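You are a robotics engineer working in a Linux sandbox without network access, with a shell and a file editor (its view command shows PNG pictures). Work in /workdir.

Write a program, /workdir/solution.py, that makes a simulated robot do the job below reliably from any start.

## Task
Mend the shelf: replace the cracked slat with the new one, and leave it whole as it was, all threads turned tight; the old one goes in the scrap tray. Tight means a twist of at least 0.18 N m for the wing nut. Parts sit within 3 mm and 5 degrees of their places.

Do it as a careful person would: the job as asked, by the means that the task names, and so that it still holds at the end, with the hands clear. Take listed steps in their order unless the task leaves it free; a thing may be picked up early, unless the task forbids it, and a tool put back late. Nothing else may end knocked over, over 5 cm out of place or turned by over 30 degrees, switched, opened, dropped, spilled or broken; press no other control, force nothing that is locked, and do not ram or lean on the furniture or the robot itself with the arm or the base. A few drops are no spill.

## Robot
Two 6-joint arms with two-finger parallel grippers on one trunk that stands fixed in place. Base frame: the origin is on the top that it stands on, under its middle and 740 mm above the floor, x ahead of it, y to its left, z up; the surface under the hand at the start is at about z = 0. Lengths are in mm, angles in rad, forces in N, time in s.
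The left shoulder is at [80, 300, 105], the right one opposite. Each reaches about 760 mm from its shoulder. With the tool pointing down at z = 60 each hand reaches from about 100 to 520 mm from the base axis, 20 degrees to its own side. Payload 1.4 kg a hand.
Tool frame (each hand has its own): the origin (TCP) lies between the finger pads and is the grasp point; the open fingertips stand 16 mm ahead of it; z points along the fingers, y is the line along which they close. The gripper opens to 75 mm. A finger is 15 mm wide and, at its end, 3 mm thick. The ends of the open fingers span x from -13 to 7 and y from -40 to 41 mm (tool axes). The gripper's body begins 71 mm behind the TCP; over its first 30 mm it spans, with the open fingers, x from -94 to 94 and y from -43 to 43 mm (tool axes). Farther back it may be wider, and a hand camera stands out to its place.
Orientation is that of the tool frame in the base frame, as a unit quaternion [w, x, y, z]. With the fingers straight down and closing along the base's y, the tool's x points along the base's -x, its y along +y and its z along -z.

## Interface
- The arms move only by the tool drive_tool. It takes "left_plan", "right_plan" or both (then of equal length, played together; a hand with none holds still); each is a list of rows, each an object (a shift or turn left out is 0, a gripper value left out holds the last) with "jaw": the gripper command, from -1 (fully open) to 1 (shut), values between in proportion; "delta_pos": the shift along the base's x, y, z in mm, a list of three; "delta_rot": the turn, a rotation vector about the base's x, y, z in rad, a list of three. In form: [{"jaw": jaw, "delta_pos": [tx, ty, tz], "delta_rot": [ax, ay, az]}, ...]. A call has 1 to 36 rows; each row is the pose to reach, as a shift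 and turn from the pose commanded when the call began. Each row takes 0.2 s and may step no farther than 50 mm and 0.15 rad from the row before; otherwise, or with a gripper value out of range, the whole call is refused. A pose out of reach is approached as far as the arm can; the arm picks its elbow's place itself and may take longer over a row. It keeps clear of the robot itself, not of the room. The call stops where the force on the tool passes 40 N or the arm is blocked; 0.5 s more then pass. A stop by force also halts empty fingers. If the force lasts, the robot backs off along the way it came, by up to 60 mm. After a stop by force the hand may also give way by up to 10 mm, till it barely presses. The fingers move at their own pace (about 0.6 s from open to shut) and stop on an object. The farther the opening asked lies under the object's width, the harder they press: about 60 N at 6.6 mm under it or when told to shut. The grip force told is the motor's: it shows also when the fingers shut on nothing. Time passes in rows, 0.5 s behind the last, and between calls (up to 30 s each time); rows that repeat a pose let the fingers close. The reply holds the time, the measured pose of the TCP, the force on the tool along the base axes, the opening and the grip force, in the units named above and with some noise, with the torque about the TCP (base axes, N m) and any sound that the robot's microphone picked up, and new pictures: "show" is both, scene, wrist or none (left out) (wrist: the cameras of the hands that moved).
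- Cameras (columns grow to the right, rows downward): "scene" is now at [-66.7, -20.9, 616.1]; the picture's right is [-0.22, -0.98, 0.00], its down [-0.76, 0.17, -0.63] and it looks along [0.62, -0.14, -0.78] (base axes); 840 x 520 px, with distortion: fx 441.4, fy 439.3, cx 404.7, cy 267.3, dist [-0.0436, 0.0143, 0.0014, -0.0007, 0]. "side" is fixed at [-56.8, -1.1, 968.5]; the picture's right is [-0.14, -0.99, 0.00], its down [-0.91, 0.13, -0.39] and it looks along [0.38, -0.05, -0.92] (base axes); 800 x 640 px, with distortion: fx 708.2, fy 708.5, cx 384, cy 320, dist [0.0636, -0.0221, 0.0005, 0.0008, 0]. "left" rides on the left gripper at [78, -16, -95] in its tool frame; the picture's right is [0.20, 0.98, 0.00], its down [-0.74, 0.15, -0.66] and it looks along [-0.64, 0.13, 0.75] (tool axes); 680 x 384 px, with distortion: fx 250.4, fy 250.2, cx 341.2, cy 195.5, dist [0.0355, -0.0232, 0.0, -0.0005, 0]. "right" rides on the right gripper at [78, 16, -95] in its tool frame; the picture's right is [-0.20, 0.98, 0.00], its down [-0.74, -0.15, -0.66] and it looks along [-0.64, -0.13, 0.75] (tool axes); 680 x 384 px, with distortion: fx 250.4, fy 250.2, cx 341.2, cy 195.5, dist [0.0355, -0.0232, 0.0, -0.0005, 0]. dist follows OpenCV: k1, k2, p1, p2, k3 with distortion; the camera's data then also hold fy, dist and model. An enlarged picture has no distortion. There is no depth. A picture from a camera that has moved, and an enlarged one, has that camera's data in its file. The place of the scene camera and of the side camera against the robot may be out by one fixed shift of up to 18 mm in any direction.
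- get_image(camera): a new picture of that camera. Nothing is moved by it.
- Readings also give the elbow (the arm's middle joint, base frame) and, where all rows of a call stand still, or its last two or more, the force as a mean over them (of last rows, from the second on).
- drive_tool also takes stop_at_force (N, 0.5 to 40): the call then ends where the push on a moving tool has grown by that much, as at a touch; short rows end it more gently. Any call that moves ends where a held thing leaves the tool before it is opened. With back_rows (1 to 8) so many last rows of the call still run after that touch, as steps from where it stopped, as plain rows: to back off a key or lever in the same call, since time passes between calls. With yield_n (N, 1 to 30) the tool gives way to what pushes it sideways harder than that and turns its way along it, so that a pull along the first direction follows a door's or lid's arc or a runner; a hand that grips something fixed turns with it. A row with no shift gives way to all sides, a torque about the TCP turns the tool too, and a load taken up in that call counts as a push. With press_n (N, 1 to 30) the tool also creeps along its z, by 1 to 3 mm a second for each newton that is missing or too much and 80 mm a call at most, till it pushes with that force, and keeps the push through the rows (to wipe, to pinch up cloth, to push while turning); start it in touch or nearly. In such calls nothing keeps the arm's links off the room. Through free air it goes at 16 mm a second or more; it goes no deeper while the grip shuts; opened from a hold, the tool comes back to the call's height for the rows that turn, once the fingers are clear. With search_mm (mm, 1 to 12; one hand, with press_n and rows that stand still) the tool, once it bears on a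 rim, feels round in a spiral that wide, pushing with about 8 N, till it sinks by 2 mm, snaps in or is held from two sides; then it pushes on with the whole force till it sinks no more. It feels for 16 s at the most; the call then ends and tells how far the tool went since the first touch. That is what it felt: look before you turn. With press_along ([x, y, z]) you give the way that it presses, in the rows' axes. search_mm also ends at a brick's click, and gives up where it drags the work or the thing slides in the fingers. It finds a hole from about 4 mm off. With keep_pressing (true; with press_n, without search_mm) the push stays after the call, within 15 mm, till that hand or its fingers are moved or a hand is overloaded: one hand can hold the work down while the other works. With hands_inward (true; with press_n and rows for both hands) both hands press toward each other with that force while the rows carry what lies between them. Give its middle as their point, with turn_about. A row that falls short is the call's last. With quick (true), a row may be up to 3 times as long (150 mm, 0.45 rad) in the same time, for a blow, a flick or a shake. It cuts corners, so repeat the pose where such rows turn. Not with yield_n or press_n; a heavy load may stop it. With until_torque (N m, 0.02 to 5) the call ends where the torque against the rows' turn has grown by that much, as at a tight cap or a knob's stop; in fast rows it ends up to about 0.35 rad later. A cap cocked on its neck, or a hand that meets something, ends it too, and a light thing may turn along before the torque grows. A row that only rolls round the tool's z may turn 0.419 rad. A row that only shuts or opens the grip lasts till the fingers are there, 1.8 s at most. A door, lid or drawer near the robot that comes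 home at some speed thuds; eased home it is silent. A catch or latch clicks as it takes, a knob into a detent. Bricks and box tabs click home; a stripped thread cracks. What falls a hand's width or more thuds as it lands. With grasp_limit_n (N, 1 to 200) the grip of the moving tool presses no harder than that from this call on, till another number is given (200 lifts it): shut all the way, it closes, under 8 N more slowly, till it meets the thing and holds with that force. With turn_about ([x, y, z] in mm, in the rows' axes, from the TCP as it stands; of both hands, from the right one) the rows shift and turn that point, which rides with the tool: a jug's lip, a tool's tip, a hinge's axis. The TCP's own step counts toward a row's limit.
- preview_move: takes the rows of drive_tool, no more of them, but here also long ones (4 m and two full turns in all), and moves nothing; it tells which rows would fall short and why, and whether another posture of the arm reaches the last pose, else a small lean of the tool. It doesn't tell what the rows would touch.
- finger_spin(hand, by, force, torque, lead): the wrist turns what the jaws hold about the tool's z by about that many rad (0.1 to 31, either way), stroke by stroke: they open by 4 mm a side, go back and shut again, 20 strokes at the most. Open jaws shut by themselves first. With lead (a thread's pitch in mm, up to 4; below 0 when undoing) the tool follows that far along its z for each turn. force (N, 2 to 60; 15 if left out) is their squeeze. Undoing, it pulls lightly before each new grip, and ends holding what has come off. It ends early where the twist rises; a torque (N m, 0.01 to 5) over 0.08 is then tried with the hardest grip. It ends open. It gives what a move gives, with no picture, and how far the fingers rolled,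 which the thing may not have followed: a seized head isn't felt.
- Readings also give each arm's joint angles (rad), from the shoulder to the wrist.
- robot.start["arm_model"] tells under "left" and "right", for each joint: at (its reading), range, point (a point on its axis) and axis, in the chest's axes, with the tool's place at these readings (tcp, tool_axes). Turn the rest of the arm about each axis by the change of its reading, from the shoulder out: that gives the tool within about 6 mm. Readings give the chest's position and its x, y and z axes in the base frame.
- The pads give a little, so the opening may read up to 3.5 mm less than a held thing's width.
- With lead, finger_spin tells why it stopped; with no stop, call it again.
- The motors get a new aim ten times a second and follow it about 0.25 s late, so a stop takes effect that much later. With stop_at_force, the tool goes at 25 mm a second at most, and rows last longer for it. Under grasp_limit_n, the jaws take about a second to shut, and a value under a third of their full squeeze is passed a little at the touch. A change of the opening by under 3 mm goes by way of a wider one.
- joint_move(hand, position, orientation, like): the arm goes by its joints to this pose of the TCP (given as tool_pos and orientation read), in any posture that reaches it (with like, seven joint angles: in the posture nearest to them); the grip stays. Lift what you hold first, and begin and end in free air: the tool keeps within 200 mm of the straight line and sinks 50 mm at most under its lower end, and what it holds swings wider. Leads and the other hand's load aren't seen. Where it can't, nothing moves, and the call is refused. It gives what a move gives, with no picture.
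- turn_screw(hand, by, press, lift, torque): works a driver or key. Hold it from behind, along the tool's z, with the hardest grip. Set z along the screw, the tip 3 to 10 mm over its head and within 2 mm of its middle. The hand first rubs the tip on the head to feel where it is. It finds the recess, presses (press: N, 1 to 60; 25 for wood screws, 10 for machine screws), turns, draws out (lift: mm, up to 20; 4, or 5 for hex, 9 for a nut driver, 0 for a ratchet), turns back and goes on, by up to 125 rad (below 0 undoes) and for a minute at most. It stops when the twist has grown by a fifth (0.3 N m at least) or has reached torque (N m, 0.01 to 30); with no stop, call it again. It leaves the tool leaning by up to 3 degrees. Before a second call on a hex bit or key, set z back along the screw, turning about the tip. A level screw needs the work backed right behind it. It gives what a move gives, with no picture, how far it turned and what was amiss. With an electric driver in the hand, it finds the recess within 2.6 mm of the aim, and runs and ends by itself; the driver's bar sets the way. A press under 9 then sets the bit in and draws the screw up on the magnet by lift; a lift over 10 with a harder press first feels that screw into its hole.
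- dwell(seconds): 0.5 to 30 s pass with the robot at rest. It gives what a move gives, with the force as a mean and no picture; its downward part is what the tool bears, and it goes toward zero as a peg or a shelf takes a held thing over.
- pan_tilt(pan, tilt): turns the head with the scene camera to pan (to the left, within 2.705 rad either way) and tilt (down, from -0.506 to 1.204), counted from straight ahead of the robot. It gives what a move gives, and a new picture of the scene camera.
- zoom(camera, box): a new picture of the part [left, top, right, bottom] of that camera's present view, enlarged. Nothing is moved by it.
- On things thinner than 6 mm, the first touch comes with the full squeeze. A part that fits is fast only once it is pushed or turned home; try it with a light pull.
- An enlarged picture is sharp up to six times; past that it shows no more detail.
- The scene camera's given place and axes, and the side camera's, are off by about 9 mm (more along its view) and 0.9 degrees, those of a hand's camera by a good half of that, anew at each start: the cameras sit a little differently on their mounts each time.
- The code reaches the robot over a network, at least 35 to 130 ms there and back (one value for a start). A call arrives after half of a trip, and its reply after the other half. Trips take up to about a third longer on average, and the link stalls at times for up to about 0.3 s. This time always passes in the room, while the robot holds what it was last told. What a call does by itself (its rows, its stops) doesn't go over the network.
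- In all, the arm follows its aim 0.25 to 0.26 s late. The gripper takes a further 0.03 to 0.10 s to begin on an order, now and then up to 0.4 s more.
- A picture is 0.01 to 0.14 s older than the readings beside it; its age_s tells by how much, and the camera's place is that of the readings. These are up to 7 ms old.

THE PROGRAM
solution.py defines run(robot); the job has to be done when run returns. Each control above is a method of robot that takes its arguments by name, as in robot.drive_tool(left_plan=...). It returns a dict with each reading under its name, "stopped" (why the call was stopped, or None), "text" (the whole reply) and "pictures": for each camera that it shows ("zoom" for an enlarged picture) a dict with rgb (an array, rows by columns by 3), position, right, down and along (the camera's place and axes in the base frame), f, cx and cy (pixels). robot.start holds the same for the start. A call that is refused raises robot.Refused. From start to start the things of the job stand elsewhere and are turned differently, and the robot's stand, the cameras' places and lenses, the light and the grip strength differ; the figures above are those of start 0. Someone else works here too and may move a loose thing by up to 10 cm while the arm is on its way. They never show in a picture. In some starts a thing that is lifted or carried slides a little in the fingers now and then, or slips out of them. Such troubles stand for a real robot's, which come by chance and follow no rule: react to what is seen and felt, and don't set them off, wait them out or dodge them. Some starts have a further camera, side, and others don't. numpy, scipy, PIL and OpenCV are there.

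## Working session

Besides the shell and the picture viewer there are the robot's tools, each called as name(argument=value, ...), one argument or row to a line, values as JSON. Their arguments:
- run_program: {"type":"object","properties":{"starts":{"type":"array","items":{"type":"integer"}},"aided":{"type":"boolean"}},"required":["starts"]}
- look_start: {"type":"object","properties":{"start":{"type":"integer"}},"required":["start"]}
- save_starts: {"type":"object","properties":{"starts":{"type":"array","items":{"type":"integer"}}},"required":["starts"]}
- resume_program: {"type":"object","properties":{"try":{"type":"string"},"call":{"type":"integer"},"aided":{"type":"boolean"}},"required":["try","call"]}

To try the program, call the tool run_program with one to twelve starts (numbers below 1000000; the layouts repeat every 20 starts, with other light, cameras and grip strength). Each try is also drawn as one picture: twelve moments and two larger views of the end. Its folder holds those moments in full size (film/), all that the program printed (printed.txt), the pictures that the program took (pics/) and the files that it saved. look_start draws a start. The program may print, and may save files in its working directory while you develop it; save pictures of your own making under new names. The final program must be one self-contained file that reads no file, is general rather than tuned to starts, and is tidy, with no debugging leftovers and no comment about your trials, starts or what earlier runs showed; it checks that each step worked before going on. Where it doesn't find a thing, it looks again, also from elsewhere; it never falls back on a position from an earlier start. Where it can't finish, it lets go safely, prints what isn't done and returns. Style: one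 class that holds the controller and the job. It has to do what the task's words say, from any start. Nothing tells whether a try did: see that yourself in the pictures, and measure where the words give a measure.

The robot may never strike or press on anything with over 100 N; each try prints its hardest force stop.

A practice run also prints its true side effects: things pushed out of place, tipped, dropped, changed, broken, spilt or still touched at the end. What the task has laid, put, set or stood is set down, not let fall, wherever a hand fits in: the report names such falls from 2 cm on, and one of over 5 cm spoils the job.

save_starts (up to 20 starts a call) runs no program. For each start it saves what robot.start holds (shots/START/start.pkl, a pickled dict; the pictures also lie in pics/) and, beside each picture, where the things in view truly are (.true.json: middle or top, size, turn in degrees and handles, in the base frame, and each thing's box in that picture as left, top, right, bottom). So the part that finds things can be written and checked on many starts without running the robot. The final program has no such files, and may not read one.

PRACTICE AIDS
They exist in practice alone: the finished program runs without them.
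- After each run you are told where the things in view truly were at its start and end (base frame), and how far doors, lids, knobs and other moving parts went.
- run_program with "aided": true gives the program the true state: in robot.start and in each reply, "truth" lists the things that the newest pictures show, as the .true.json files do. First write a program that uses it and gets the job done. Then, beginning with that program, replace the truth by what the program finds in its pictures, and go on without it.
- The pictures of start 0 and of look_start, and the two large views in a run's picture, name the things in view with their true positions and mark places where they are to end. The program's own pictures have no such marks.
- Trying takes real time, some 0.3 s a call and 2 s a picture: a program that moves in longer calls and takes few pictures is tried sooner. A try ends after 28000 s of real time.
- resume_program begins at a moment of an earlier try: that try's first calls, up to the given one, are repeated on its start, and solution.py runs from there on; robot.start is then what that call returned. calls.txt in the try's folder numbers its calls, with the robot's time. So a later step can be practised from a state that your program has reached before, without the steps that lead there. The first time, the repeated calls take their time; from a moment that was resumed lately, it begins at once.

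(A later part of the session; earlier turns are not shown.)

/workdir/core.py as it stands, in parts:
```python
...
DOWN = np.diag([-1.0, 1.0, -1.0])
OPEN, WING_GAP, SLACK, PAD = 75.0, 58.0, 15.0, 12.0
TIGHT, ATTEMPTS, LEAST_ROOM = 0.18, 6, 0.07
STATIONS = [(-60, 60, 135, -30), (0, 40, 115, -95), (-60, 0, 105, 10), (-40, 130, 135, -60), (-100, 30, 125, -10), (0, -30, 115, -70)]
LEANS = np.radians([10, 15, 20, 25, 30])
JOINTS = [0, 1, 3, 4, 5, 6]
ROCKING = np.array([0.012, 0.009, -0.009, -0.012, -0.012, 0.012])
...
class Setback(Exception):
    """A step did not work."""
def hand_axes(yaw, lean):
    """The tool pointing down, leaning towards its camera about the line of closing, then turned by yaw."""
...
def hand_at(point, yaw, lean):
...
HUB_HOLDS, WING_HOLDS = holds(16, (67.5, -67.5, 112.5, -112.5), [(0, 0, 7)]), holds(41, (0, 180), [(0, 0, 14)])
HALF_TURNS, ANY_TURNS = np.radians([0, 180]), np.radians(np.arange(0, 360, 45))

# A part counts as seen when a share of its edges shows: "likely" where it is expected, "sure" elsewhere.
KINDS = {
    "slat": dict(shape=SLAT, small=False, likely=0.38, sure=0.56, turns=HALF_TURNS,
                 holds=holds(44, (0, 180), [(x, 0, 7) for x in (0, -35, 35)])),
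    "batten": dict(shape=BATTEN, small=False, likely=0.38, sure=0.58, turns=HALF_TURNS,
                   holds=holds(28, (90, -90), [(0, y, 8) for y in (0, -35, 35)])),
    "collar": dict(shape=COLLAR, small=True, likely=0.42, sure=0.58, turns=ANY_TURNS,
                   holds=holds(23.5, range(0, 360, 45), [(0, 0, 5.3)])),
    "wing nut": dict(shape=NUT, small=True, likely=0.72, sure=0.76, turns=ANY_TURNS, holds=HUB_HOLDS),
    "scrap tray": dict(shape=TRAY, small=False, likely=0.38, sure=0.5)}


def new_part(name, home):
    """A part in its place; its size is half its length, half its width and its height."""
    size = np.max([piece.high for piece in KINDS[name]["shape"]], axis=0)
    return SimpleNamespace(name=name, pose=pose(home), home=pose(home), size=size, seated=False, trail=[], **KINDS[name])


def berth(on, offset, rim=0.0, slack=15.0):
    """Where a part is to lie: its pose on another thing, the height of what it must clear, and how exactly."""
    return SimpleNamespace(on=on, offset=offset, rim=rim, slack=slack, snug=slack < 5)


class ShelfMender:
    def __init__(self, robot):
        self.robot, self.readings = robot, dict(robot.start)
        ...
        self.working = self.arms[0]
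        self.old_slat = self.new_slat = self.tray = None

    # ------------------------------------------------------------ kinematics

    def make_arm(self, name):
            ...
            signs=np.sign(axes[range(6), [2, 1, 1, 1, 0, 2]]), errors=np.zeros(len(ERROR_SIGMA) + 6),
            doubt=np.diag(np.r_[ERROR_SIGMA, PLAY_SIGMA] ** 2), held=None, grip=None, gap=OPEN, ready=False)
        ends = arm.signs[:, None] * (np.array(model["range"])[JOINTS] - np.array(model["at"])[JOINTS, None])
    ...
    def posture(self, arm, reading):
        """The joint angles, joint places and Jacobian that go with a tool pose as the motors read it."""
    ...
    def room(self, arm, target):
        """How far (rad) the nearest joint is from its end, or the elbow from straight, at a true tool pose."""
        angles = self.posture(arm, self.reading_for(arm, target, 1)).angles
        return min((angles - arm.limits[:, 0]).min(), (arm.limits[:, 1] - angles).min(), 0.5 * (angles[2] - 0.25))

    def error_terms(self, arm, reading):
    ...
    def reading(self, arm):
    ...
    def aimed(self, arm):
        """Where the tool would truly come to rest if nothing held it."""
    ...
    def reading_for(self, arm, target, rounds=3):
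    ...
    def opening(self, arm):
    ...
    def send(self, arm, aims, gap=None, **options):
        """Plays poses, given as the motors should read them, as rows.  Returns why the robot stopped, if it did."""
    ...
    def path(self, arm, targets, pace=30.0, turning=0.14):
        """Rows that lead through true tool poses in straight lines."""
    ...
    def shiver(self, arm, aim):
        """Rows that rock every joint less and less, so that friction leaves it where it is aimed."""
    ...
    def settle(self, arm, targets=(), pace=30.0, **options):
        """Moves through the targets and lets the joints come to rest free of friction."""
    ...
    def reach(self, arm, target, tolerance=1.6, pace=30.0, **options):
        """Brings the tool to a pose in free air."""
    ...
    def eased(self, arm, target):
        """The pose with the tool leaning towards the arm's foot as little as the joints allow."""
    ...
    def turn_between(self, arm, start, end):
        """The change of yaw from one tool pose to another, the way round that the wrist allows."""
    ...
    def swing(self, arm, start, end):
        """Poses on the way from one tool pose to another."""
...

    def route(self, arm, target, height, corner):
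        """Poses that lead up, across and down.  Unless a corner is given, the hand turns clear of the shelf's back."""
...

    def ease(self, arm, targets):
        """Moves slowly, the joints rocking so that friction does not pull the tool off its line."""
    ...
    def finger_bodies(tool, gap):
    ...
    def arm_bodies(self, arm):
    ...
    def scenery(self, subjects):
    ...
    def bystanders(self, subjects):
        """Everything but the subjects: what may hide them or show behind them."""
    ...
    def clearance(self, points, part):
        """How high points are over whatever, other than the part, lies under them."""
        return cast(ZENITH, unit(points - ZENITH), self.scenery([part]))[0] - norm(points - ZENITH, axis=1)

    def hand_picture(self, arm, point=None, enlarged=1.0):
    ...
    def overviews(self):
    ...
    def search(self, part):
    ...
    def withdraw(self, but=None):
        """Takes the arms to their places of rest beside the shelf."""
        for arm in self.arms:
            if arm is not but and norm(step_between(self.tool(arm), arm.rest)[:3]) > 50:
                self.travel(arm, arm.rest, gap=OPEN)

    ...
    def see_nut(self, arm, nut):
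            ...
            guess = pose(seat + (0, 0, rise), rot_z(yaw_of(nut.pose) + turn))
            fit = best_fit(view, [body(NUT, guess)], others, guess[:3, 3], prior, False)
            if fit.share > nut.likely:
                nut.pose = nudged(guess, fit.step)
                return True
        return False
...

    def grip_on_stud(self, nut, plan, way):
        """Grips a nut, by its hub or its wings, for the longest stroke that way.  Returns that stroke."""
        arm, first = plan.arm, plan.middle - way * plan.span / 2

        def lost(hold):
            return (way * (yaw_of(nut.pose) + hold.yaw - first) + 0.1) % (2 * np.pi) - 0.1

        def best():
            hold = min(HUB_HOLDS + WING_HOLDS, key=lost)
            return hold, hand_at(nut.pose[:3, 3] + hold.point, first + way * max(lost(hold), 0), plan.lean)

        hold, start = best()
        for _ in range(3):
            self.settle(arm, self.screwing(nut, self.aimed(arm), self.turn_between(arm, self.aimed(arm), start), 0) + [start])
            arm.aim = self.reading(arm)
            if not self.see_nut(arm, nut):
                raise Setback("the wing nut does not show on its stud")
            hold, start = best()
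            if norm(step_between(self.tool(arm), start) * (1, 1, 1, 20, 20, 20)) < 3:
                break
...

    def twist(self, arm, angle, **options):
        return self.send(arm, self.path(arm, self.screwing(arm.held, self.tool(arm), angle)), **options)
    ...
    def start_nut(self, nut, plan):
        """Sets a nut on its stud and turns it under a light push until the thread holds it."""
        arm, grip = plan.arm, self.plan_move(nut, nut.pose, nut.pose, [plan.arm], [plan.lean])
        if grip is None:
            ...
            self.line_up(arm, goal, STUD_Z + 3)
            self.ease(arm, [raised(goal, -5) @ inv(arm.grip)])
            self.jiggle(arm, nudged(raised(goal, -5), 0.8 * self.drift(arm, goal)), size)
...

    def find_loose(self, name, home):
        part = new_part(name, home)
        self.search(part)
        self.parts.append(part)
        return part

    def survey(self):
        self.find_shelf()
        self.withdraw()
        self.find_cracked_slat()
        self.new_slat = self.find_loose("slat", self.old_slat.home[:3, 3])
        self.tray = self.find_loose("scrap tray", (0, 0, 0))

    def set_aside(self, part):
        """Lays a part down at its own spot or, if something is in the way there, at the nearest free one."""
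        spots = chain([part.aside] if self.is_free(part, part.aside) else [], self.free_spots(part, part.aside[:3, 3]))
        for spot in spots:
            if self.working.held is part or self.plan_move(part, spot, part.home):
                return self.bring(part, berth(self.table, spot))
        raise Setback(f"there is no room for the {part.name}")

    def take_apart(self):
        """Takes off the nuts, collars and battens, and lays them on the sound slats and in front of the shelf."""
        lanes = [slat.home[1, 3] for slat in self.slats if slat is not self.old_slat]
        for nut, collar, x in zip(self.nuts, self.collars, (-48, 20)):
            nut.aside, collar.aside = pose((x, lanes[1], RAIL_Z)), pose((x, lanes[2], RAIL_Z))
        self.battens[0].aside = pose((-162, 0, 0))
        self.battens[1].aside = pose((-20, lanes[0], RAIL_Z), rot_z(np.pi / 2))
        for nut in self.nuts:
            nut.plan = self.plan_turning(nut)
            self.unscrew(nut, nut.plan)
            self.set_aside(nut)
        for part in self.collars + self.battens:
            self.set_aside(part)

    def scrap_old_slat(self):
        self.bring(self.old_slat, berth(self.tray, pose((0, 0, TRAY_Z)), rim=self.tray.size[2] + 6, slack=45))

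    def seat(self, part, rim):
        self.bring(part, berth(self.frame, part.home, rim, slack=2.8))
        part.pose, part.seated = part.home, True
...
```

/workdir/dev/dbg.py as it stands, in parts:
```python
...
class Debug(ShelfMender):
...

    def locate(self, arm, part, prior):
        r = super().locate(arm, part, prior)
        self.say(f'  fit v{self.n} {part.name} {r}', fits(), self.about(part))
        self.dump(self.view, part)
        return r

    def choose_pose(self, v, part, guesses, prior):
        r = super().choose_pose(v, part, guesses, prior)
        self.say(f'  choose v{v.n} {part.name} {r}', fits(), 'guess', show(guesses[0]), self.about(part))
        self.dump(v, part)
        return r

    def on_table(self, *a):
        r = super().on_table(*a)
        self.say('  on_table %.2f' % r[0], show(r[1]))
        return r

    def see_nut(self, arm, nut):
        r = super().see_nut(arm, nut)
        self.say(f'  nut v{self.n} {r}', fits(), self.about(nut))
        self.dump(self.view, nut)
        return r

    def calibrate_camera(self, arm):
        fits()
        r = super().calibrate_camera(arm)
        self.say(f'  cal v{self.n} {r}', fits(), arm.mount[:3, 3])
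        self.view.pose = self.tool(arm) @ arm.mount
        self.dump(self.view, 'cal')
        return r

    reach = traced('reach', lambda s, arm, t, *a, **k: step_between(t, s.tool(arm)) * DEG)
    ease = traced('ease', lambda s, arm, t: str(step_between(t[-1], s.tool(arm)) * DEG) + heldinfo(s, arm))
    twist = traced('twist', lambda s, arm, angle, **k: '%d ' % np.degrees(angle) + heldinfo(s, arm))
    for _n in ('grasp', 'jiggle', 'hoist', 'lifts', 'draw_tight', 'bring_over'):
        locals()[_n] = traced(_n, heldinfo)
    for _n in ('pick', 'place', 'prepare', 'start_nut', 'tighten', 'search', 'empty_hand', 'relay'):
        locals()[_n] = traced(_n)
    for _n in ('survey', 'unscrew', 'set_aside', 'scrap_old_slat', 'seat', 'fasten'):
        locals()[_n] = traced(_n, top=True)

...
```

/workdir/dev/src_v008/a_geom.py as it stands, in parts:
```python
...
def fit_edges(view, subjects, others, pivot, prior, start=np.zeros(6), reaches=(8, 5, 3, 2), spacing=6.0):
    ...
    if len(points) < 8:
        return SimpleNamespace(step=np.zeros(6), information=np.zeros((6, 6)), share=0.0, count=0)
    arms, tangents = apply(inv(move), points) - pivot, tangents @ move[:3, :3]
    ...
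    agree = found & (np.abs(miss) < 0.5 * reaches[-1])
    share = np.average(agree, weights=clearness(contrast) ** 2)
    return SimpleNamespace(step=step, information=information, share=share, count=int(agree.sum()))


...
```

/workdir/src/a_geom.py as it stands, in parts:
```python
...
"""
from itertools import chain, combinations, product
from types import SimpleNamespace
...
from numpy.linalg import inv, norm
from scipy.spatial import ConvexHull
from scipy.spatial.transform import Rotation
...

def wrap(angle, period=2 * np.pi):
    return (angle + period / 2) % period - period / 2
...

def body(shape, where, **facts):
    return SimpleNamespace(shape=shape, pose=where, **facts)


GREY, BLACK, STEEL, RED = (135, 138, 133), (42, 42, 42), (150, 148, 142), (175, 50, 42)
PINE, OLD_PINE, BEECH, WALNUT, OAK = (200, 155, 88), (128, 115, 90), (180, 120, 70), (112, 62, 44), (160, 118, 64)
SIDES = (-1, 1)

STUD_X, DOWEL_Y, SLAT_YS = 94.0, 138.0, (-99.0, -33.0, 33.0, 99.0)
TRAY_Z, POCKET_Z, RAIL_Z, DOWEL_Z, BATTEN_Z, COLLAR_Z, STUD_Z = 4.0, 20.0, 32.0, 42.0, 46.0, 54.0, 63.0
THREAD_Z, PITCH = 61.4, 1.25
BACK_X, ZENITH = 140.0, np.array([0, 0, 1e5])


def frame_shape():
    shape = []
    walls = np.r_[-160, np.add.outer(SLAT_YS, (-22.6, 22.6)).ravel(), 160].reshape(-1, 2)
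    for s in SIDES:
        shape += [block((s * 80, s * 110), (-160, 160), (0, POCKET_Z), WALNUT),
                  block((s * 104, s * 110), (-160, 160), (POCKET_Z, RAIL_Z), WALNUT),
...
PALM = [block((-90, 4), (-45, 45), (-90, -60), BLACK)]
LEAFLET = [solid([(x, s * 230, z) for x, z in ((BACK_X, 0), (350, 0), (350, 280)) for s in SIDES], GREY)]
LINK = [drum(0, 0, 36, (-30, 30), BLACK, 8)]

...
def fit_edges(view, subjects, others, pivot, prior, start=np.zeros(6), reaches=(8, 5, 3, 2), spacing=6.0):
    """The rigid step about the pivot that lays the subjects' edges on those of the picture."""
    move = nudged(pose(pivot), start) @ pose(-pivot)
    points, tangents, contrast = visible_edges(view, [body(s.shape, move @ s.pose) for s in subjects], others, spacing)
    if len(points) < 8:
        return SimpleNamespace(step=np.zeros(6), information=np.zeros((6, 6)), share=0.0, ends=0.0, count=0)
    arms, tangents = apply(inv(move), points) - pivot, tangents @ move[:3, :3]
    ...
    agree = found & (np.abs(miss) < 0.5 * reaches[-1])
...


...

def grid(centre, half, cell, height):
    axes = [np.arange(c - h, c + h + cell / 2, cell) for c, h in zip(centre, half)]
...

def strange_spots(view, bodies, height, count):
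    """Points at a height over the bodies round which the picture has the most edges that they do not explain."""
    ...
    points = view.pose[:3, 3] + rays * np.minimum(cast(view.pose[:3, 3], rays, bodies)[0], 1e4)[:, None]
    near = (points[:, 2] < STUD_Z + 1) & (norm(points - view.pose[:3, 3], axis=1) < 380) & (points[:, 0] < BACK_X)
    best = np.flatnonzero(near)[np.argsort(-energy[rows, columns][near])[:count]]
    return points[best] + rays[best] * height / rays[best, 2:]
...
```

View /workdir/dev/t.png

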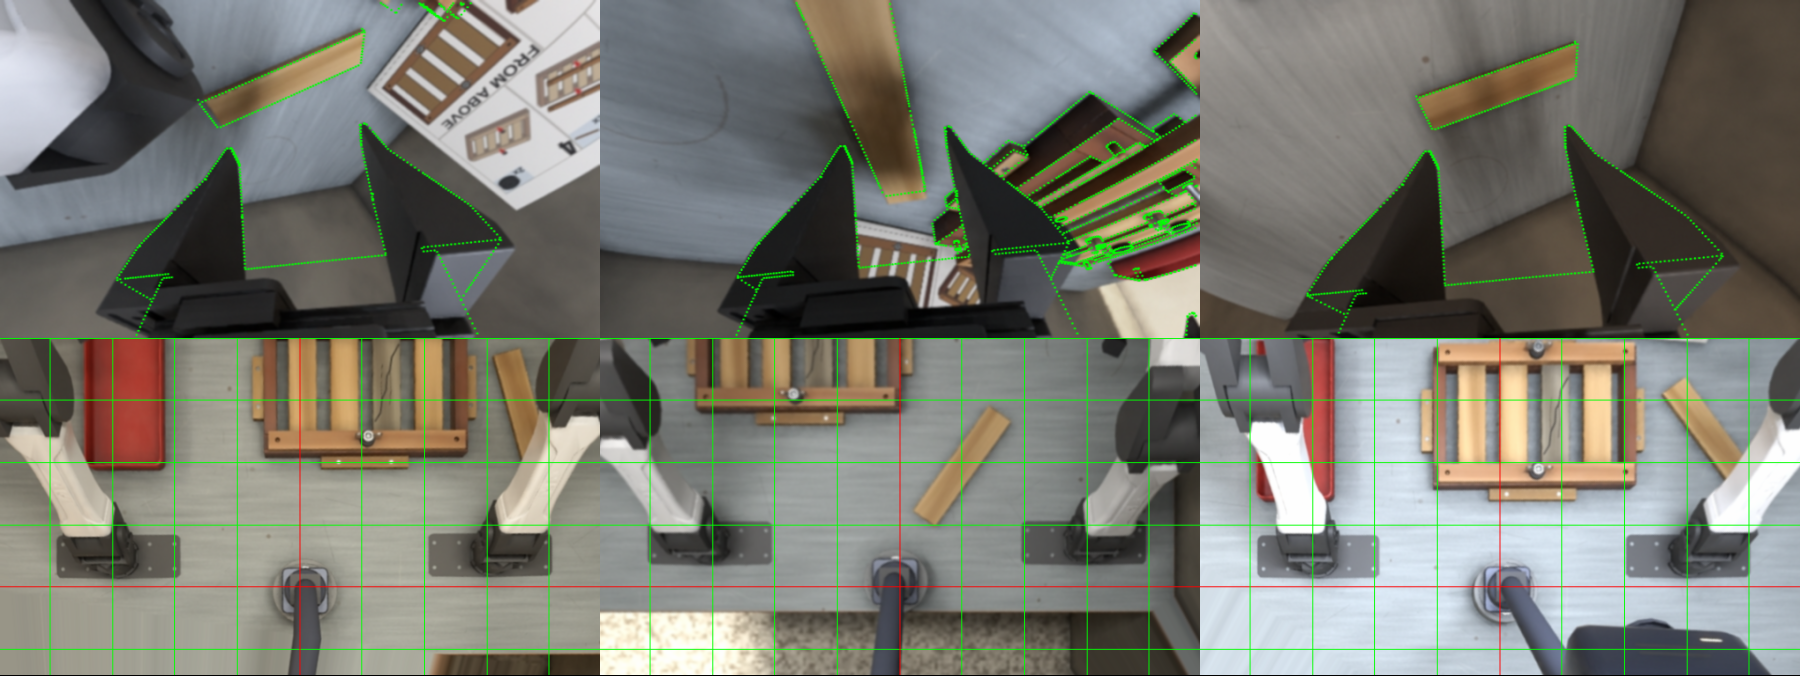

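```bash
cd /workdir && cp -r src dev/src_v008 && python3 - <<'E'
import sys; sys.path.insert(0,'dev'); from ed import *
sub(A,'share=0.0, count=0)','share=0.0, ends=0.0, count=0)')
sub(A,'''    share = np.average(agree, weights=clearness(contrast) ** 2)
    return SimpleNamespace(step=step, information=information, share=share, count=int(agree.sum()))
''','''    weight, lengthwise = clearness(contrast) ** 2, np.linalg.svd(tangents, full_matrices=False)[2][0]
    crosswise = weight * (np.abs(tangents @ lengthwise) < 0.6)
    return SimpleNamespace(step=step, information=information, count=int(agree.sum()),
                           share=agree @ weight / weight.sum(), ends=agree @ crosswise / (crosswise.sum() + 0.5))
''')
E
dev/build.sh dev/dbg.py; cat > dev/e23.py <<'E'
"""along-length scan on logged long-part fits"""
from u import *
import re
pat=re.compile(r'^(\d+) (\d+)s +fit v(\d+) (.*?) (True|False) .*\[(\S+) (\S+) (\S+) y(\S+) t(\S+)\] true \[ *(\S+) +(\S+) +(\S+) *\] y(\S+) t(\S+)')
for run in sys.argv[1:]:
    ctx='';k=0
    for l in open(f'runs/{run}/log.txt'):
        if '> pick' in l or '> place' in l: ctx=l.split('>')[1].split()[0];k=0
        m=pat.match(l)
        if not m or m.group(4) not in('slat','batten'): continue
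        k+=1
        if ctx!='pick': continue
        v=loadv(f'runs/{run}/v{int(m.group(3)):03d}*'); p=v.bodies[v.tag+1]
        if p.seated: continue
        others=[b for b in v.bodies if b is not p]+v.hand+[TB]
        ax=p.pose[:3,0 if m.group(4)=='slat' else 1]; tr=np.array([float(x) for x in m.groups()[10:13]])
        t0=time.time();out=[]
        for d in np.arange(-104,105,8):
            G=pose(ax*d)@p.pose
            f=best_fit(v,[body(p.shape,G)],others,G[:3,3],spread((2,2,.3),(.2,.2,1))+v.doubt+np.outer(np.r_[ax,0,0,0],np.r_[ax,0,0,0])*16,False)
            out.append((f.ends,f.share,d+f.step[:3]@ax))
        out.sort(key=lambda o:-o[0]-o[1]); b=out[0]; o=next(o for o in out if abs(o[2]-b[2])>10)
        print(run,m.group(3),m.group(4),k,'true %.0f'%((tr-p.pose[:3,3])@ax),'best %.2f %.2f %.0f'%b,'| other %.2f %.2f %.0f'%o,'%.1fs'%(time.time()-t0),flush=True)
E
(python3 dev/e23.py 008_start0 008_start1 008_start2 008_start5 008_start19 > dev/o1.txt &  python3 dev/e23.py 008_start6 008_start3 008_start11 008_start12 > dev/o2.txt; wait); cat dev/o1.txt dev/o2.txt
```

```text
008_start0 98 batten 1 true 3 best 0.65 0.76 0 | other 0.30 0.53 54 0.5s
008_start0 99 batten 2 true 3 best 0.58 0.69 26 | other 0.55 0.63 -4 0.6s
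008_start0 114 slat 1 true -1 best 0.91 0.93 1 | other 0.27 0.63 87 0.4s
008_start0 115 slat 2 true -1 best 0.92 0.84 -2 | other 0.13 0.64 52 0.5s
008_start0 122 slat 1 true -7 best 0.85 0.89 -6 | other 0.00 0.78 16 0.4s
008_start0 123 slat 2 true -6 best 0.90 0.83 2 | other 0.00 0.74 -40 0.5s
008_start0 127 slat 1 true -4 best 0.64 0.78 0 | other 0.31 0.77 -11 0.4s
008_start0 128 slat 2 true -1 best 0.51 0.72 -1 | other 0.49 0.32 79 0.5s
008_start0 133 batten 1 true 1 best 0.35 0.68 -1 | other 0.21 0.55 17 0.6s
008_start0 134 batten 2 true 1 best 0.38 0.62 0 | other 0.02 0.73 -87 0.6s
008_start0 138 batten 1 true 82 best 0.56 0.93 82 | other 0.51 0.93 -57 0.6s
008_start0 139 batten 2 true 82 best 0.84 0.95 82 | other 0.37 0.81 -57 0.6s
008_start0 155 batten 1 true -1 best 0.91 1.00 -0 | other 0.07 0.81 -55 0.5s
008_start0 156 batten 2 true -1 best 0.92 0.99 -1 | other 0.07 0.85 -16 0.6s
008_start1 101 batten 1 true -0 best 0.92 0.62 0 | other 0.27 0.44 65 0.6s
008_start1 102 batten 2 true -1 best 0.88 0.55 0 | other 0.34 0.39 30 0.6s
008_start1 112 slat 1 true -0 best 0.87 0.93 -0 | other 0.10 0.79 47 0.4s
008_start1 113 slat 2 true -1 best 0.92 0.88 -1 | other 0.00 0.79 24 0.5s
008_start1 117 batten 1 true 0 best 0.60 0.67 -0 | other 0.21 0.40 17 0.6s
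008_start1 118 batten 2 true 0 best 0.59 0.61 -0 | other 0.18 0.42 -39 0.7s
008_start1 122 batten 1 true -1 best 0.91 0.99 -0 | other 0.08 0.85 -72 0.6s
008_start1 123 batten 2 true -1 best 0.91 0.91 -0 | other 0.28 0.81 -80 0.7s
008_start2 79 batten 1 true -0 best 0.87 0.67 -0 | other 0.27 0.39 65 0.6s
008_start2 80 batten 2 true 0 best 0.87 0.67 1 | other 0.40 0.55 22 0.6s
008_start2 95 slat 1 true 1 best 0.87 0.62 1 | other 0.10 0.48 64 0.4s
008_start2 96 slat 2 true 0 best 0.92 0.82 -0 | other 0.28 0.62 54 0.5s
008_start2 103 batten 1 true 0 best 0.58 0.67 1 | other 0.18 0.42 -29 0.6s
008_start2 104 batten 2 true -0 best 0.56 0.60 1 | other 0.21 0.43 -40 0.7s
008_start2 108 batten 1 true -0 best 0.91 0.99 -0 | other 0.15 0.89 -72 0.6s
008_start2 109 batten 2 true -0 best 0.87 0.94 -0 | other 0.28 0.82 -88 0.7s
008_start5 96 slat 1 true 1 best 0.85 0.88 -0 | other 0.10 0.75 47 0.4s
008_start5 97 slat 2 true 2 best 0.92 0.84 -1 | other 0.16 0.73 53 0.5s
008_start5 101 batten 1 true 0 best 0.66 0.67 0 | other 0.30 0.41 -17 0.6s
008_start5 102 batten 2 true 0 best 0.44 0.55 0 | other 0.21 0.41 39 0.6s
008_start5 106 batten 1 true -0 best 0.91 1.00 -0 | other 0.00 0.84 -64 0.5s
008_start5 107 batten 2 true -1 best 0.91 1.00 0 | other 0.28 0.90 -78 0.6s
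008_start19 110 slat 1 true 15 best 0.00 0.00 -104 | other 0.00 0.00 -88 0.4s
008_start19 112 slat 1 true -3 best 0.92 1.00 1 | other 0.00 0.92 16 0.4s
008_start19 113 slat 2 true -4 best 0.92 0.93 -1 | other 0.28 0.66 69 0.4s
008_start19 120 slat 1 true -5 best 0.92 0.87 1 | other 0.00 0.79 -16 0.4s
008_start19 121 slat 2 true -4 best 0.92 0.86 0 | other 0.00 0.74 -32 0.4s
008_start19 125 slat 1 true -4 best 0.92 0.89 0 | other 0.00 0.80 -40 0.4s
008_start19 126 slat 2 true -3 best 0.92 0.79 -1 | other 0.00 0.72 -32 0.5s
008_start19 130 batten 1 true 4 best 0.58 0.70 -0 | other 0.30 0.58 20 0.6s
008_start19 131 batten 2 true 4 best 0.34 0.63 -1 | other 0.00 0.76 -96 0.5s
008_start19 136 batten 1 true -0 best 0.91 1.00 -0 | other 0.13 0.85 -47 0.6s
008_start19 137 batten 2 true 0 best 0.93 0.92 -0 | other 0.28 0.84 -79 0.6s
008_start6 85 batten 1 true -1 best 0.91 0.98 -0 | other 0.17 0.86 -79 0.6s
008_start6 86 batten 2 true -1 best 0.86 0.93 -0 | other 0.28 0.83 -87 0.6s
008_start6 101 slat 1 true 16 best 0.85 0.93 16 | other 0.10 0.88 0 0.5s
008_start6 102 slat 2 true 16 best 0.92 0.95 15 | other 0.18 0.76 45 0.5s
008_start6 113 slat 1 true 17 best 0.83 0.89 18 | other 0.08 0.78 -7 0.4s
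008_start6 114 slat 2 true 17 best 0.92 0.81 17 | other 0.08 0.66 -16 0.5s
008_start6 129 slat 1 true -1 best 0.87 0.97 6 | other 0.00 0.94 24 0.4s
008_start6 130 slat 2 true -5 best 0.90 0.98 0 | other 0.00 0.96 24 0.5s
008_start6 135 slat 1 true -0 best 0.88 0.98 -0 | other 0.83 0.97 15 0.4s
008_start6 136 slat 2 true -0 best 0.90 0.91 -0 | other 0.00 0.82 -24 0.5s
008_start6 140 batten 1 true -0 best 0.91 0.74 0 | other 0.12 0.30 72 0.6s
008_start6 141 batten 2 true -0 best 0.55 0.64 -0 | other 0.22 0.38 -32 0.6s
008_start6 145 batten 1 true -1 best 0.91 1.00 -0 | other 0.13 0.85 -55 0.6s
008_start6 146 batten 2 true -1 best 0.88 0.94 -0 | other 0.21 0.83 -96 0.6s
008_start3 111 slat 1 true 1 best 0.87 0.93 -1 | other 0.15 0.82 32 0.5s
008_start3 112 slat 2 true 2 best 0.92 0.91 -2 | other 0.28 0.66 -61 0.4s
008_start3 116 batten 1 true 0 best 0.71 0.71 -0 | other 0.09 0.47 64 0.6s
008_start3 117 batten 2 true 0 best 0.57 0.63 -0 | other 0.19 0.57 16 0.6s
008_start3 121 batten 1 true -1 best 0.91 0.87 -0 | other 0.17 0.79 -87 0.6s
008_start3 122 batten 2 true -1 best 0.91 0.90 -0 | other 0.28 0.79 -86 0.6s
008_start11 127 slat 1 true 1 best 0.83 0.91 -1 | other 0.00 0.86 -16 0.4s
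008_start11 128 slat 2 true 1 best 0.92 0.89 -1 | other 0.21 0.75 -47 0.4s
008_start11 132 batten 1 true -1 best 0.61 0.61 -0 | other 0.08 0.33 24 0.5s
008_start11 133 batten 2 true -1 best 0.35 0.62 1 | other 0.11 0.52 66 0.6s
008_start11 137 batten 1 true -1 best 0.91 1.00 -0 | other 0.17 0.89 87 0.6s
008_start11 138 batten 2 true -1 best 0.87 0.82 -0 | other 0.26 0.70 88 0.6s
008_start12 118 slat 1 true 0 best 0.83 0.92 -1 | other 0.11 0.77 -48 0.4s
008_start12 119 slat 2 true 1 best 0.92 0.98 -1 | other 0.21 0.82 -31 0.4s
008_start12 123 slat 1 true 0 best 0.83 0.86 -1 | other 0.11 0.80 -55 0.4s
008_start12 124 slat 2 true 1 best 0.92 0.96 0 | other 0.21 0.80 -31 0.4s
008_start12 128 batten 1 true 1 best 0.63 0.73 0 | other 0.14 0.57 17 0.6s
008_start12 129 batten 2 true 1 best 0.33 0.49 0 | other 0.19 0.50 -79 0.6s
008_start12 133 batten 1 true -0 best 0.91 0.99 -0 | other 0.21 0.87 12 0.6s
008_start12 134 batten 2 true -0 best 0.91 0.95 0 | other 0.23 0.84 12 0.6s
```

```bash
cd /workdir && python3 - <<'E'
import re,glob,numpy as np
pat=re.compile(r'< ease .*\]\[(\S+) (\S+) (\S+) y(\S+) t(\S+)\] true \[ *(\S+) +(\S+) +(\S+) *\] y(\S+) t(\S+)')
from collections import defaultdict
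H=defaultdict(list);J=defaultdict(list)
for f in sorted(glob.glob('runs/008_start*/log.txt')):
    name=None
    for l in open(f):
        if 'checkpoint' in l:
            if name and last: H[name].append(round(last-{'slat':20,'batten':32,'collar':46}[name],1)); J[name].append(j)
            name=None
        if '> seat' in l: name=l.split()[-1]; last=None;j=0
        if name and 'jiggle' in l: j+=1
        m=pat.search(l)
        if m and name: last=float(m.group(3))
for k in H: print(k,sorted(H[k]),sorted(J[k]))
E
cat > dev/e24.py <<'E'
from e18 import *
m,st,T,F=mk(4); a=m.arms[0]; print(a.foot,a.links,a.limits.T)
new=new_part('slat',(0,0,0))
for t in m.hover_poses(a,new,np.array([-206,-256,32.]),np.radians(144)):
    p=m.posture(a,t); print(t[:3,3],np.degrees(p.angles),p.places[2])
E
cd /workdir && PYTHONPATH=dev python3 dev/e24.py
```

```text
slat [-0.7, -0.6, -0.5, -0.3, 0.2, 0.5, 0.9, 1.1, 1.2] [0, 0, 0, 0, 0, 3, 3, 4, 17]
batten [-0.1, 0.0, 0.0, 0.3, 0.5, 0.6, 0.7, 0.8, 0.8, 0.8, 0.9, 0.9, 1.0, 1.0, 1.4, 1.4, 1.5, 2.1] [0, 0, 0, 0, 0, 0, 0, 0, 0, 0, 0, 0, 0, 0, 1, 1, 3, 9]
collar [-1.0, -0.8, -0.8, -0.6, -0.5, -0.5, -0.1, 0.0, 0.0, 0.1, 0.1, 0.1, 0.3, 0.4, 0.8, 0.8, 1.0, 1.4] [0, 0, 0, 0, 0, 0, 0, 0, 0, 0, 0, 0, 0, 0, 0, 0, 2, 2]Traceback (most recent call last):
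  File "/workdir/dev/e24.py", line 1, in <module>
    from e18 import *
  File "/workdir/dev/e18.py", line 1, in <module>
    from u import *
  File "/workdir/dev/u.py", line 3, in <module>
    from core import *
  File "/workdir/core.py", line 9, in <module>
    import cv2
ModuleNotFoundError: No module named 'cv2'
```

```bash
cd /workdir && python3 dev/e24.py
```

```text
[  59.9 -300.2  105. ] [np.float64(20.000249998437525), np.float64(264.0042992074182), np.float64(252.24640730840943), np.float64(73.99665150809868)] [[-2.58 -1.54 -0.21 -4.44 -1.54 -2.06]
 [ 3.02  2.06  2.81 -1.37  1.54  2.06]]
[-254.14 -329.19  181.04] [ 58.42 -35.8  101.79 -85.99   0.16  -3.72] [-396.3  -560.33  319.11]
[-223.35 -333.17  185.72] [ 63.98 -36.89 102.6  -85.63  -1.74  51.05] [-386.76 -570.37  316.14]
[-267.47 -301.41  187.07] [ 53.22 -37.24 102.84 -85.51   1.93 -58.84] [-409.53 -557.58  315.17]
```

```bash
cd /workdir && python3 - <<'E'
import sys; sys.path.insert(0,'dev'); from ed import *
# ---------------- geometry
sub(A,'from scipy.spatial import ConvexHull','from scipy.optimize import linprog\nfrom scipy.spatial import ConvexHull')
sub(A,'from itertools import chain, combinations, product','from itertools import chain, combinations, islice, product')
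sub(A,'''def wrap(angle''','''def levelled(matrix, height=0.0):
    return pose((*matrix[:2, 3], height), rot_z(yaw_of(matrix)))


def pivoted(matrix, point, turn):
    """The pose turned about a point by a rotation vector."""
    return pose(point, rot(turn)) @ pose(-point) @ matrix


def wrap(angle''')
sub(A,'''def body(shape, where, **facts):
    return SimpleNamespace(shape=shape, pose=where, **facts)
''','''def body(shape, where, **facts):
    return SimpleNamespace(shape=shape, pose=where, **facts)


def sized_body(shape, where, **facts):
    """A body with points on its edges, and its size: half its length, half its width and its height."""
    return body(shape, where, size=np.max([piece.high for piece in shape], axis=0),
                points=np.vstack([piece.points[::3] for piece in shape]), **facts)


def underside(thing, where):
    return apply(where, thing.points)[:, 2].min()


def distance_to(things, points):
    """The least level distance from the points to the ground that the things cover."""
    beyond = [np.abs(apply(inv(levelled(thing.pose)), points)[:, :2]) - thing.size[:2] for thing in things]
    return norm(np.maximum(beyond, 0), axis=2).min()
''')
sub(A,'BACK_X, ZENITH = 140.0, np.array([0, 0, 1e5])','BACK_X, RIGHT_Y, ZENITH = 140.0, -530.0, np.array([0, 0, 1e5])')
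sub(A,'''LEAFLET = [solid([(x, s * 230, z) for x, z in ((BACK_X, 0), (350, 0), (350, 280)) for s in SIDES], GREY)]
''','''HOUSING = [block((-94, 94), (-45, 45), (-110, -71), BLACK)]
LEAFLET = [solid([(x, s * 230, z) for x, z in ((-105, 0), (105, 0), (105, 280)) for s in SIDES], GREY)]
POST = [drum(0, 0, 56, (0, 600), BLACK, 8)]
MOUNT = [block((-38, 38), (-103, 103), (0, 4), BLACK), drum(0, 0, 42, (0, 150), BLACK, 8)]
''')
sub(A,'''def grid(centre''','''def fit_shape(view, shape, guess, others, prior, wide=False):
    """Fits one shape near a guessed pose."""
    fit = best_fit(view, [body(shape, guess)], others, guess[:3, 3], prior, wide)
    fit.pose = nudged(guess, fit.step)
    return fit


def fit_ends(view, part, fit, others, prior):
    """Slides the fit of a long part along its length, if its ends and holes then show much better."""
    axis = np.r_[fit.pose[:3, part.size.argmax()], 0, 0, 0]
    slid = [fit_shape(view, part.shape, nudged(fit.pose, axis * shift), others, prior + 16 * np.outer(axis, axis))
            for shift in (range(-104, 105, 8) if fit.ends < 0.7 else ())]
    return max([fit] + slid, key=lambda option: option.ends + option.share + 0.3 * (option is fit))


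def grid(centre''')
sub(A,'''    """The rigid step about the pivot that lays the subjects' edges on those of the picture."""
''','''    """The rigid step about the pivot that lays the subjects' edges on those of the picture.

    With it come the share of all edges that agree, and the share of those that run across the length.
    """
''')
sub(A,'def strange_spots(view, bodies, height, count):','def strange_spots(view, bodies, height):')
sub(A,''' < 380) & (points[:, 0] < BACK_X)
    best = np.flatnonzero(near)[np.argsort(-energy[rows, columns][near])[:count]]''',''' < 380)
    best = np.flatnonzero(near)[np.argsort(-energy[rows, columns][near])]''')

# ---------------- controller
sub(B,'''LEANS = np.radians([10, 15, 20, 25, 30])
''','''LEANS, TIPPING_LEANS = np.radians([10, 15, 20, 25, 30]), np.radians([-27, -18, -9, 0, 12, 24, 35])
''')
span(B,'# A part counts as seen','def berth','''# A part counts as seen when a share of its edges shows: "likely" where it is expected, "sure" elsewhere.
# A small part may have tumbled: then it lies in one of its "tumbles", and its "side_holds" serve to grip it.
KINDS = {
    "slat": dict(shape=SLAT, small=False, likely=0.38, sure=0.56, turns=HALF_TURNS,
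                 holds=holds(44, (0, 180), [(x, 0, 7) for x in (0, -35, 35)])),
    "batten": dict(shape=BATTEN, small=False, likely=0.38, sure=0.58, turns=HALF_TURNS,
                   holds=holds(28, (90, -90), [(0, y, 8) for y in (0, -35, 35)])),
    "collar": dict(shape=COLLAR, small=True, likely=0.42, sure=0.58, turns=ANY_TURNS,
                   holds=holds(23.5, range(0, 360, 45), [(0, 0, 5.3)]), tumbles=[ON_SIDE],
                   side_holds=holds(23.5, (0, 180), [(0, 0, 4)]) + holds(8, (90, -90), [(0, 0, 4)])),
    "wing nut": dict(shape=NUT, small=True, likely=0.72, sure=0.76, turns=ANY_TURNS, holds=HUB_HOLDS,
                     tumbles=[ON_SIDE @ rot_z(roll) for roll in (-0.33, 0, 0.33)] + [rot([0, 2.165, 0])],
                     side_holds=holds(40, (0, 180), [(0, 0, 15)]) + holds(13, (90, -90), [(0, 0, 6)])),
    "scrap tray": dict(shape=TRAY, small=False, likely=0.38, sure=0.5)}


def new_part(name, home):
    return sized_body(where=pose(home), name=name, home=pose(home), seated=False, trail=[], **KINDS[name])


def tumbled(part):
    return part.small and tilt_of(part.pose) > 0.6


''')
sub(B,'''HALF_TURNS, ANY_TURNS = np.radians([0, 180]), np.radians(np.arange(0, 360, 45))
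''','''HALF_TURNS, ANY_TURNS = np.radians([0, 180]), np.radians(np.arange(0, 360, 45))
ON_SIDE = rot([0, np.pi / 2, 0])
''')
sub(B,'''        self.old_slat = self.new_slat = self.tray = None
''','''        self.old_slat = self.new_slat = self.tray = None
        self.fixtures, self.bookings = [], []
''')
sub(B,'''        """How far (rad) the nearest joint is from its end, or the elbow from straight, at a true tool pose."""
        angles = self.posture(arm, self.reading_for(arm, target, 1)).angles
        return min((angles - arm.limits[:, 0]).min(), (arm.limits[:, 1] - angles).min(), 0.5 * (angles[2] - 0.25))
''','''        """How far (rad) the nearest joint is from its end, or the elbow from straight or from the wall on the right."""
        posture = self.posture(arm, self.reading_for(arm, target, 1))
        angles, elbow = posture.angles, posture.places[2]
        return min((angles - arm.limits[:, 0]).min(), (arm.limits[:, 1] - angles).min(),
                   0.5 * (angles[2] - 0.25), (elbow[1] - RIGHT_Y) / arm.links[1])
''')
span(B,'    def route(self','    def ease(','''    def route(self, arm, target, height):
        """Poses that lead up, across and down.  On a long way the hand keeps clear of what stands behind the shelf."""
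        stops = start, end = [raised(tool, max(0, height - tool[2, 3])) for tool in (self.aimed(arm), target)]
        if norm(step_between(start, end) * (1, 1, 0, 50, 50, 50)) > 80:
            stops[1:1] = [pose((min(0, -15 - tool[0, 3]), np.clip(other[1, 3] - tool[1, 3], -40, 40), 0)) @ tool
                          for tool, other in ((start, end), (end, start))]
        between = [tool for a, b in zip(stops, stops[1:]) for tool in self.swing(arm, a, b)]
        return [self.eased(arm, tool) for tool in [start, *between, target]]

    def travel(self, arm, target, height=112.0, **options):
        """Goes over everything on the table to a pose; if something stops the arm, it tries once more, higher."""
        for level in (height, height + 40):
            stopped = self.settle(arm, self.route(arm, target, level), **options)
            arm.aim = self.reading(arm)
            if not stopped:
                return
        raise Setback(f"the {arm.name} arm is blocked")

''')

# ---------------- looking
sub(C,'''        return cast(ZENITH, unit(points - ZENITH), self.scenery([part]))[0] - norm(points - ZENITH, axis=1)
''','''        return cast(ZENITH, unit(points - ZENITH), self.scenery([part]) + self.fixtures)[0] - norm(points - ZENITH, axis=1)
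''')
span(C,'    def locate(',None,'''    def locate(self, arm, part, prior):
        """Tells whether the hand's camera shows a part within the prior or, clearly better, near it; notes its pose."""
        point, held = apply(part.pose, (0, 0, 8)), part is arm.held
        view = self.look(arm, point, 2.0 if part.small else 1.0)
        others, prior, wider = self.bystanders([part]), prior + view.doubt * (not held), 25 * prior + view.doubt
        if part.small:
            view = self.hand_picture(arm, point, 3.5)
        fit = fit_shape(view, part.shape, part.pose, others, prior)
        if fit.share < 0.8:
            tool = self.tool(arm)
            swung = [pivoted(part.pose, apply(tool, (0, 0, PAD)), tool[:3, 1] * angle) for angle in np.arange(-0.8, 0.81, 0.1)]
            options = [fit_shape(view, part.shape, guess, others, 9 * prior) for guess in swung if held]
            other = max(options + [fit_shape(view, part.shape, part.pose, others, wider, True)], key=lambda f: f.share * (f.count > 20))
            if other.share > max(part.sure, fit.share + 0.15):
                fit = other
        if not (part.small or part.seated):
            fit = fit_ends(view, part, fit, others, prior)
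        found = fit.share > part.likely and fit.count > 20
        if found:
            part.pose = fit.pose
        return found

    # ------------------------------------------------------------ searching

    def fallen(self, part, where):
        """The pose in which a part comes to rest when it drops straight down; a long one tips on what lies under it."""
        if part.small:
            return raised(where, -self.clearance(apply(where, part.points), part).min())
        level, sole = levelled(where), part.points[part.points[:, 2] < 0.1] * (1 - 3 / part.size)
        rise, along, across = linprog((1, 0, 0), -np.c_[np.ones(len(sole)), sole[:, :2]], self.clearance(apply(level, sole), part),
                                      bounds=[(None, None), (-0.6, 0.6), (-0.6, 0.6)]).x
        return level @ pose((0, 0, rise), rot((across, -along, 0)))

    def on_table(self, view, part, region):
        """A score and a pose for the likeliest place of a flat part on the table."""
        others = self.bystanders([part, self.table]) + self.fixtures + [link for arm in self.arms for link in self.arm_bodies(arm)]
        yaws = yaw_of(part.pose) + np.radians(np.arange(-90, 90, 6))
        return find_flat(view, [body(part.shape, pose())], part.size, region, yaws, others)

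    def choose_pose(self, view, part, guesses, prior):
        """Tells whether a part surely shows, lying on something, near one of the guessed poses; notes its pose."""
        others = self.bystanders([part])
        if len(guesses) > 5:
            fits = [fit_shape(view, part.shape, guess, others, prior) for guess in guesses]
            guesses = [guesses[k] for k in np.argsort([-fit.share for fit in fits])[:5]]
        fits = [fit_shape(view, part.shape, guess, others, prior, True) for guess in guesses]
        for fit in sorted(fits, key=lambda option: -option.share):
            lying = fit.pose[2, 3] < self.fallen(part, fit.pose)[2, 3] + 8
            if fit.share > part.sure and fit.count > 20 and lying and novelty(view, body(part.shape, fit.pose), others) > 0.35:
                part.pose = (fit if part.small else fit_ends(view, part, fit, others, prior)).pose
                return True
        return False

    def spot_long(self, view, part, place):
        """Tells whether a long part shows on the table near a place, or on whatever lies at that place."""
        score, flat = self.on_table(view, part, (place[:2, 3], (240, 240)))
        return ((score > 0.5 and self.choose_pose(view, part, [flat], spread((7, 7, 0.3), (0.2, 0.2, 3)) + view.doubt))
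                or self.choose_pose(view, part, [self.fallen(part, guess) for guess in (place, flat)], spread((12, 12, 3), (4, 4, 7))))

    def spot_small(self, arm, view, part, place):
        """Tells whether a small part shows, either way up, at a place or where the view has something unexplained."""
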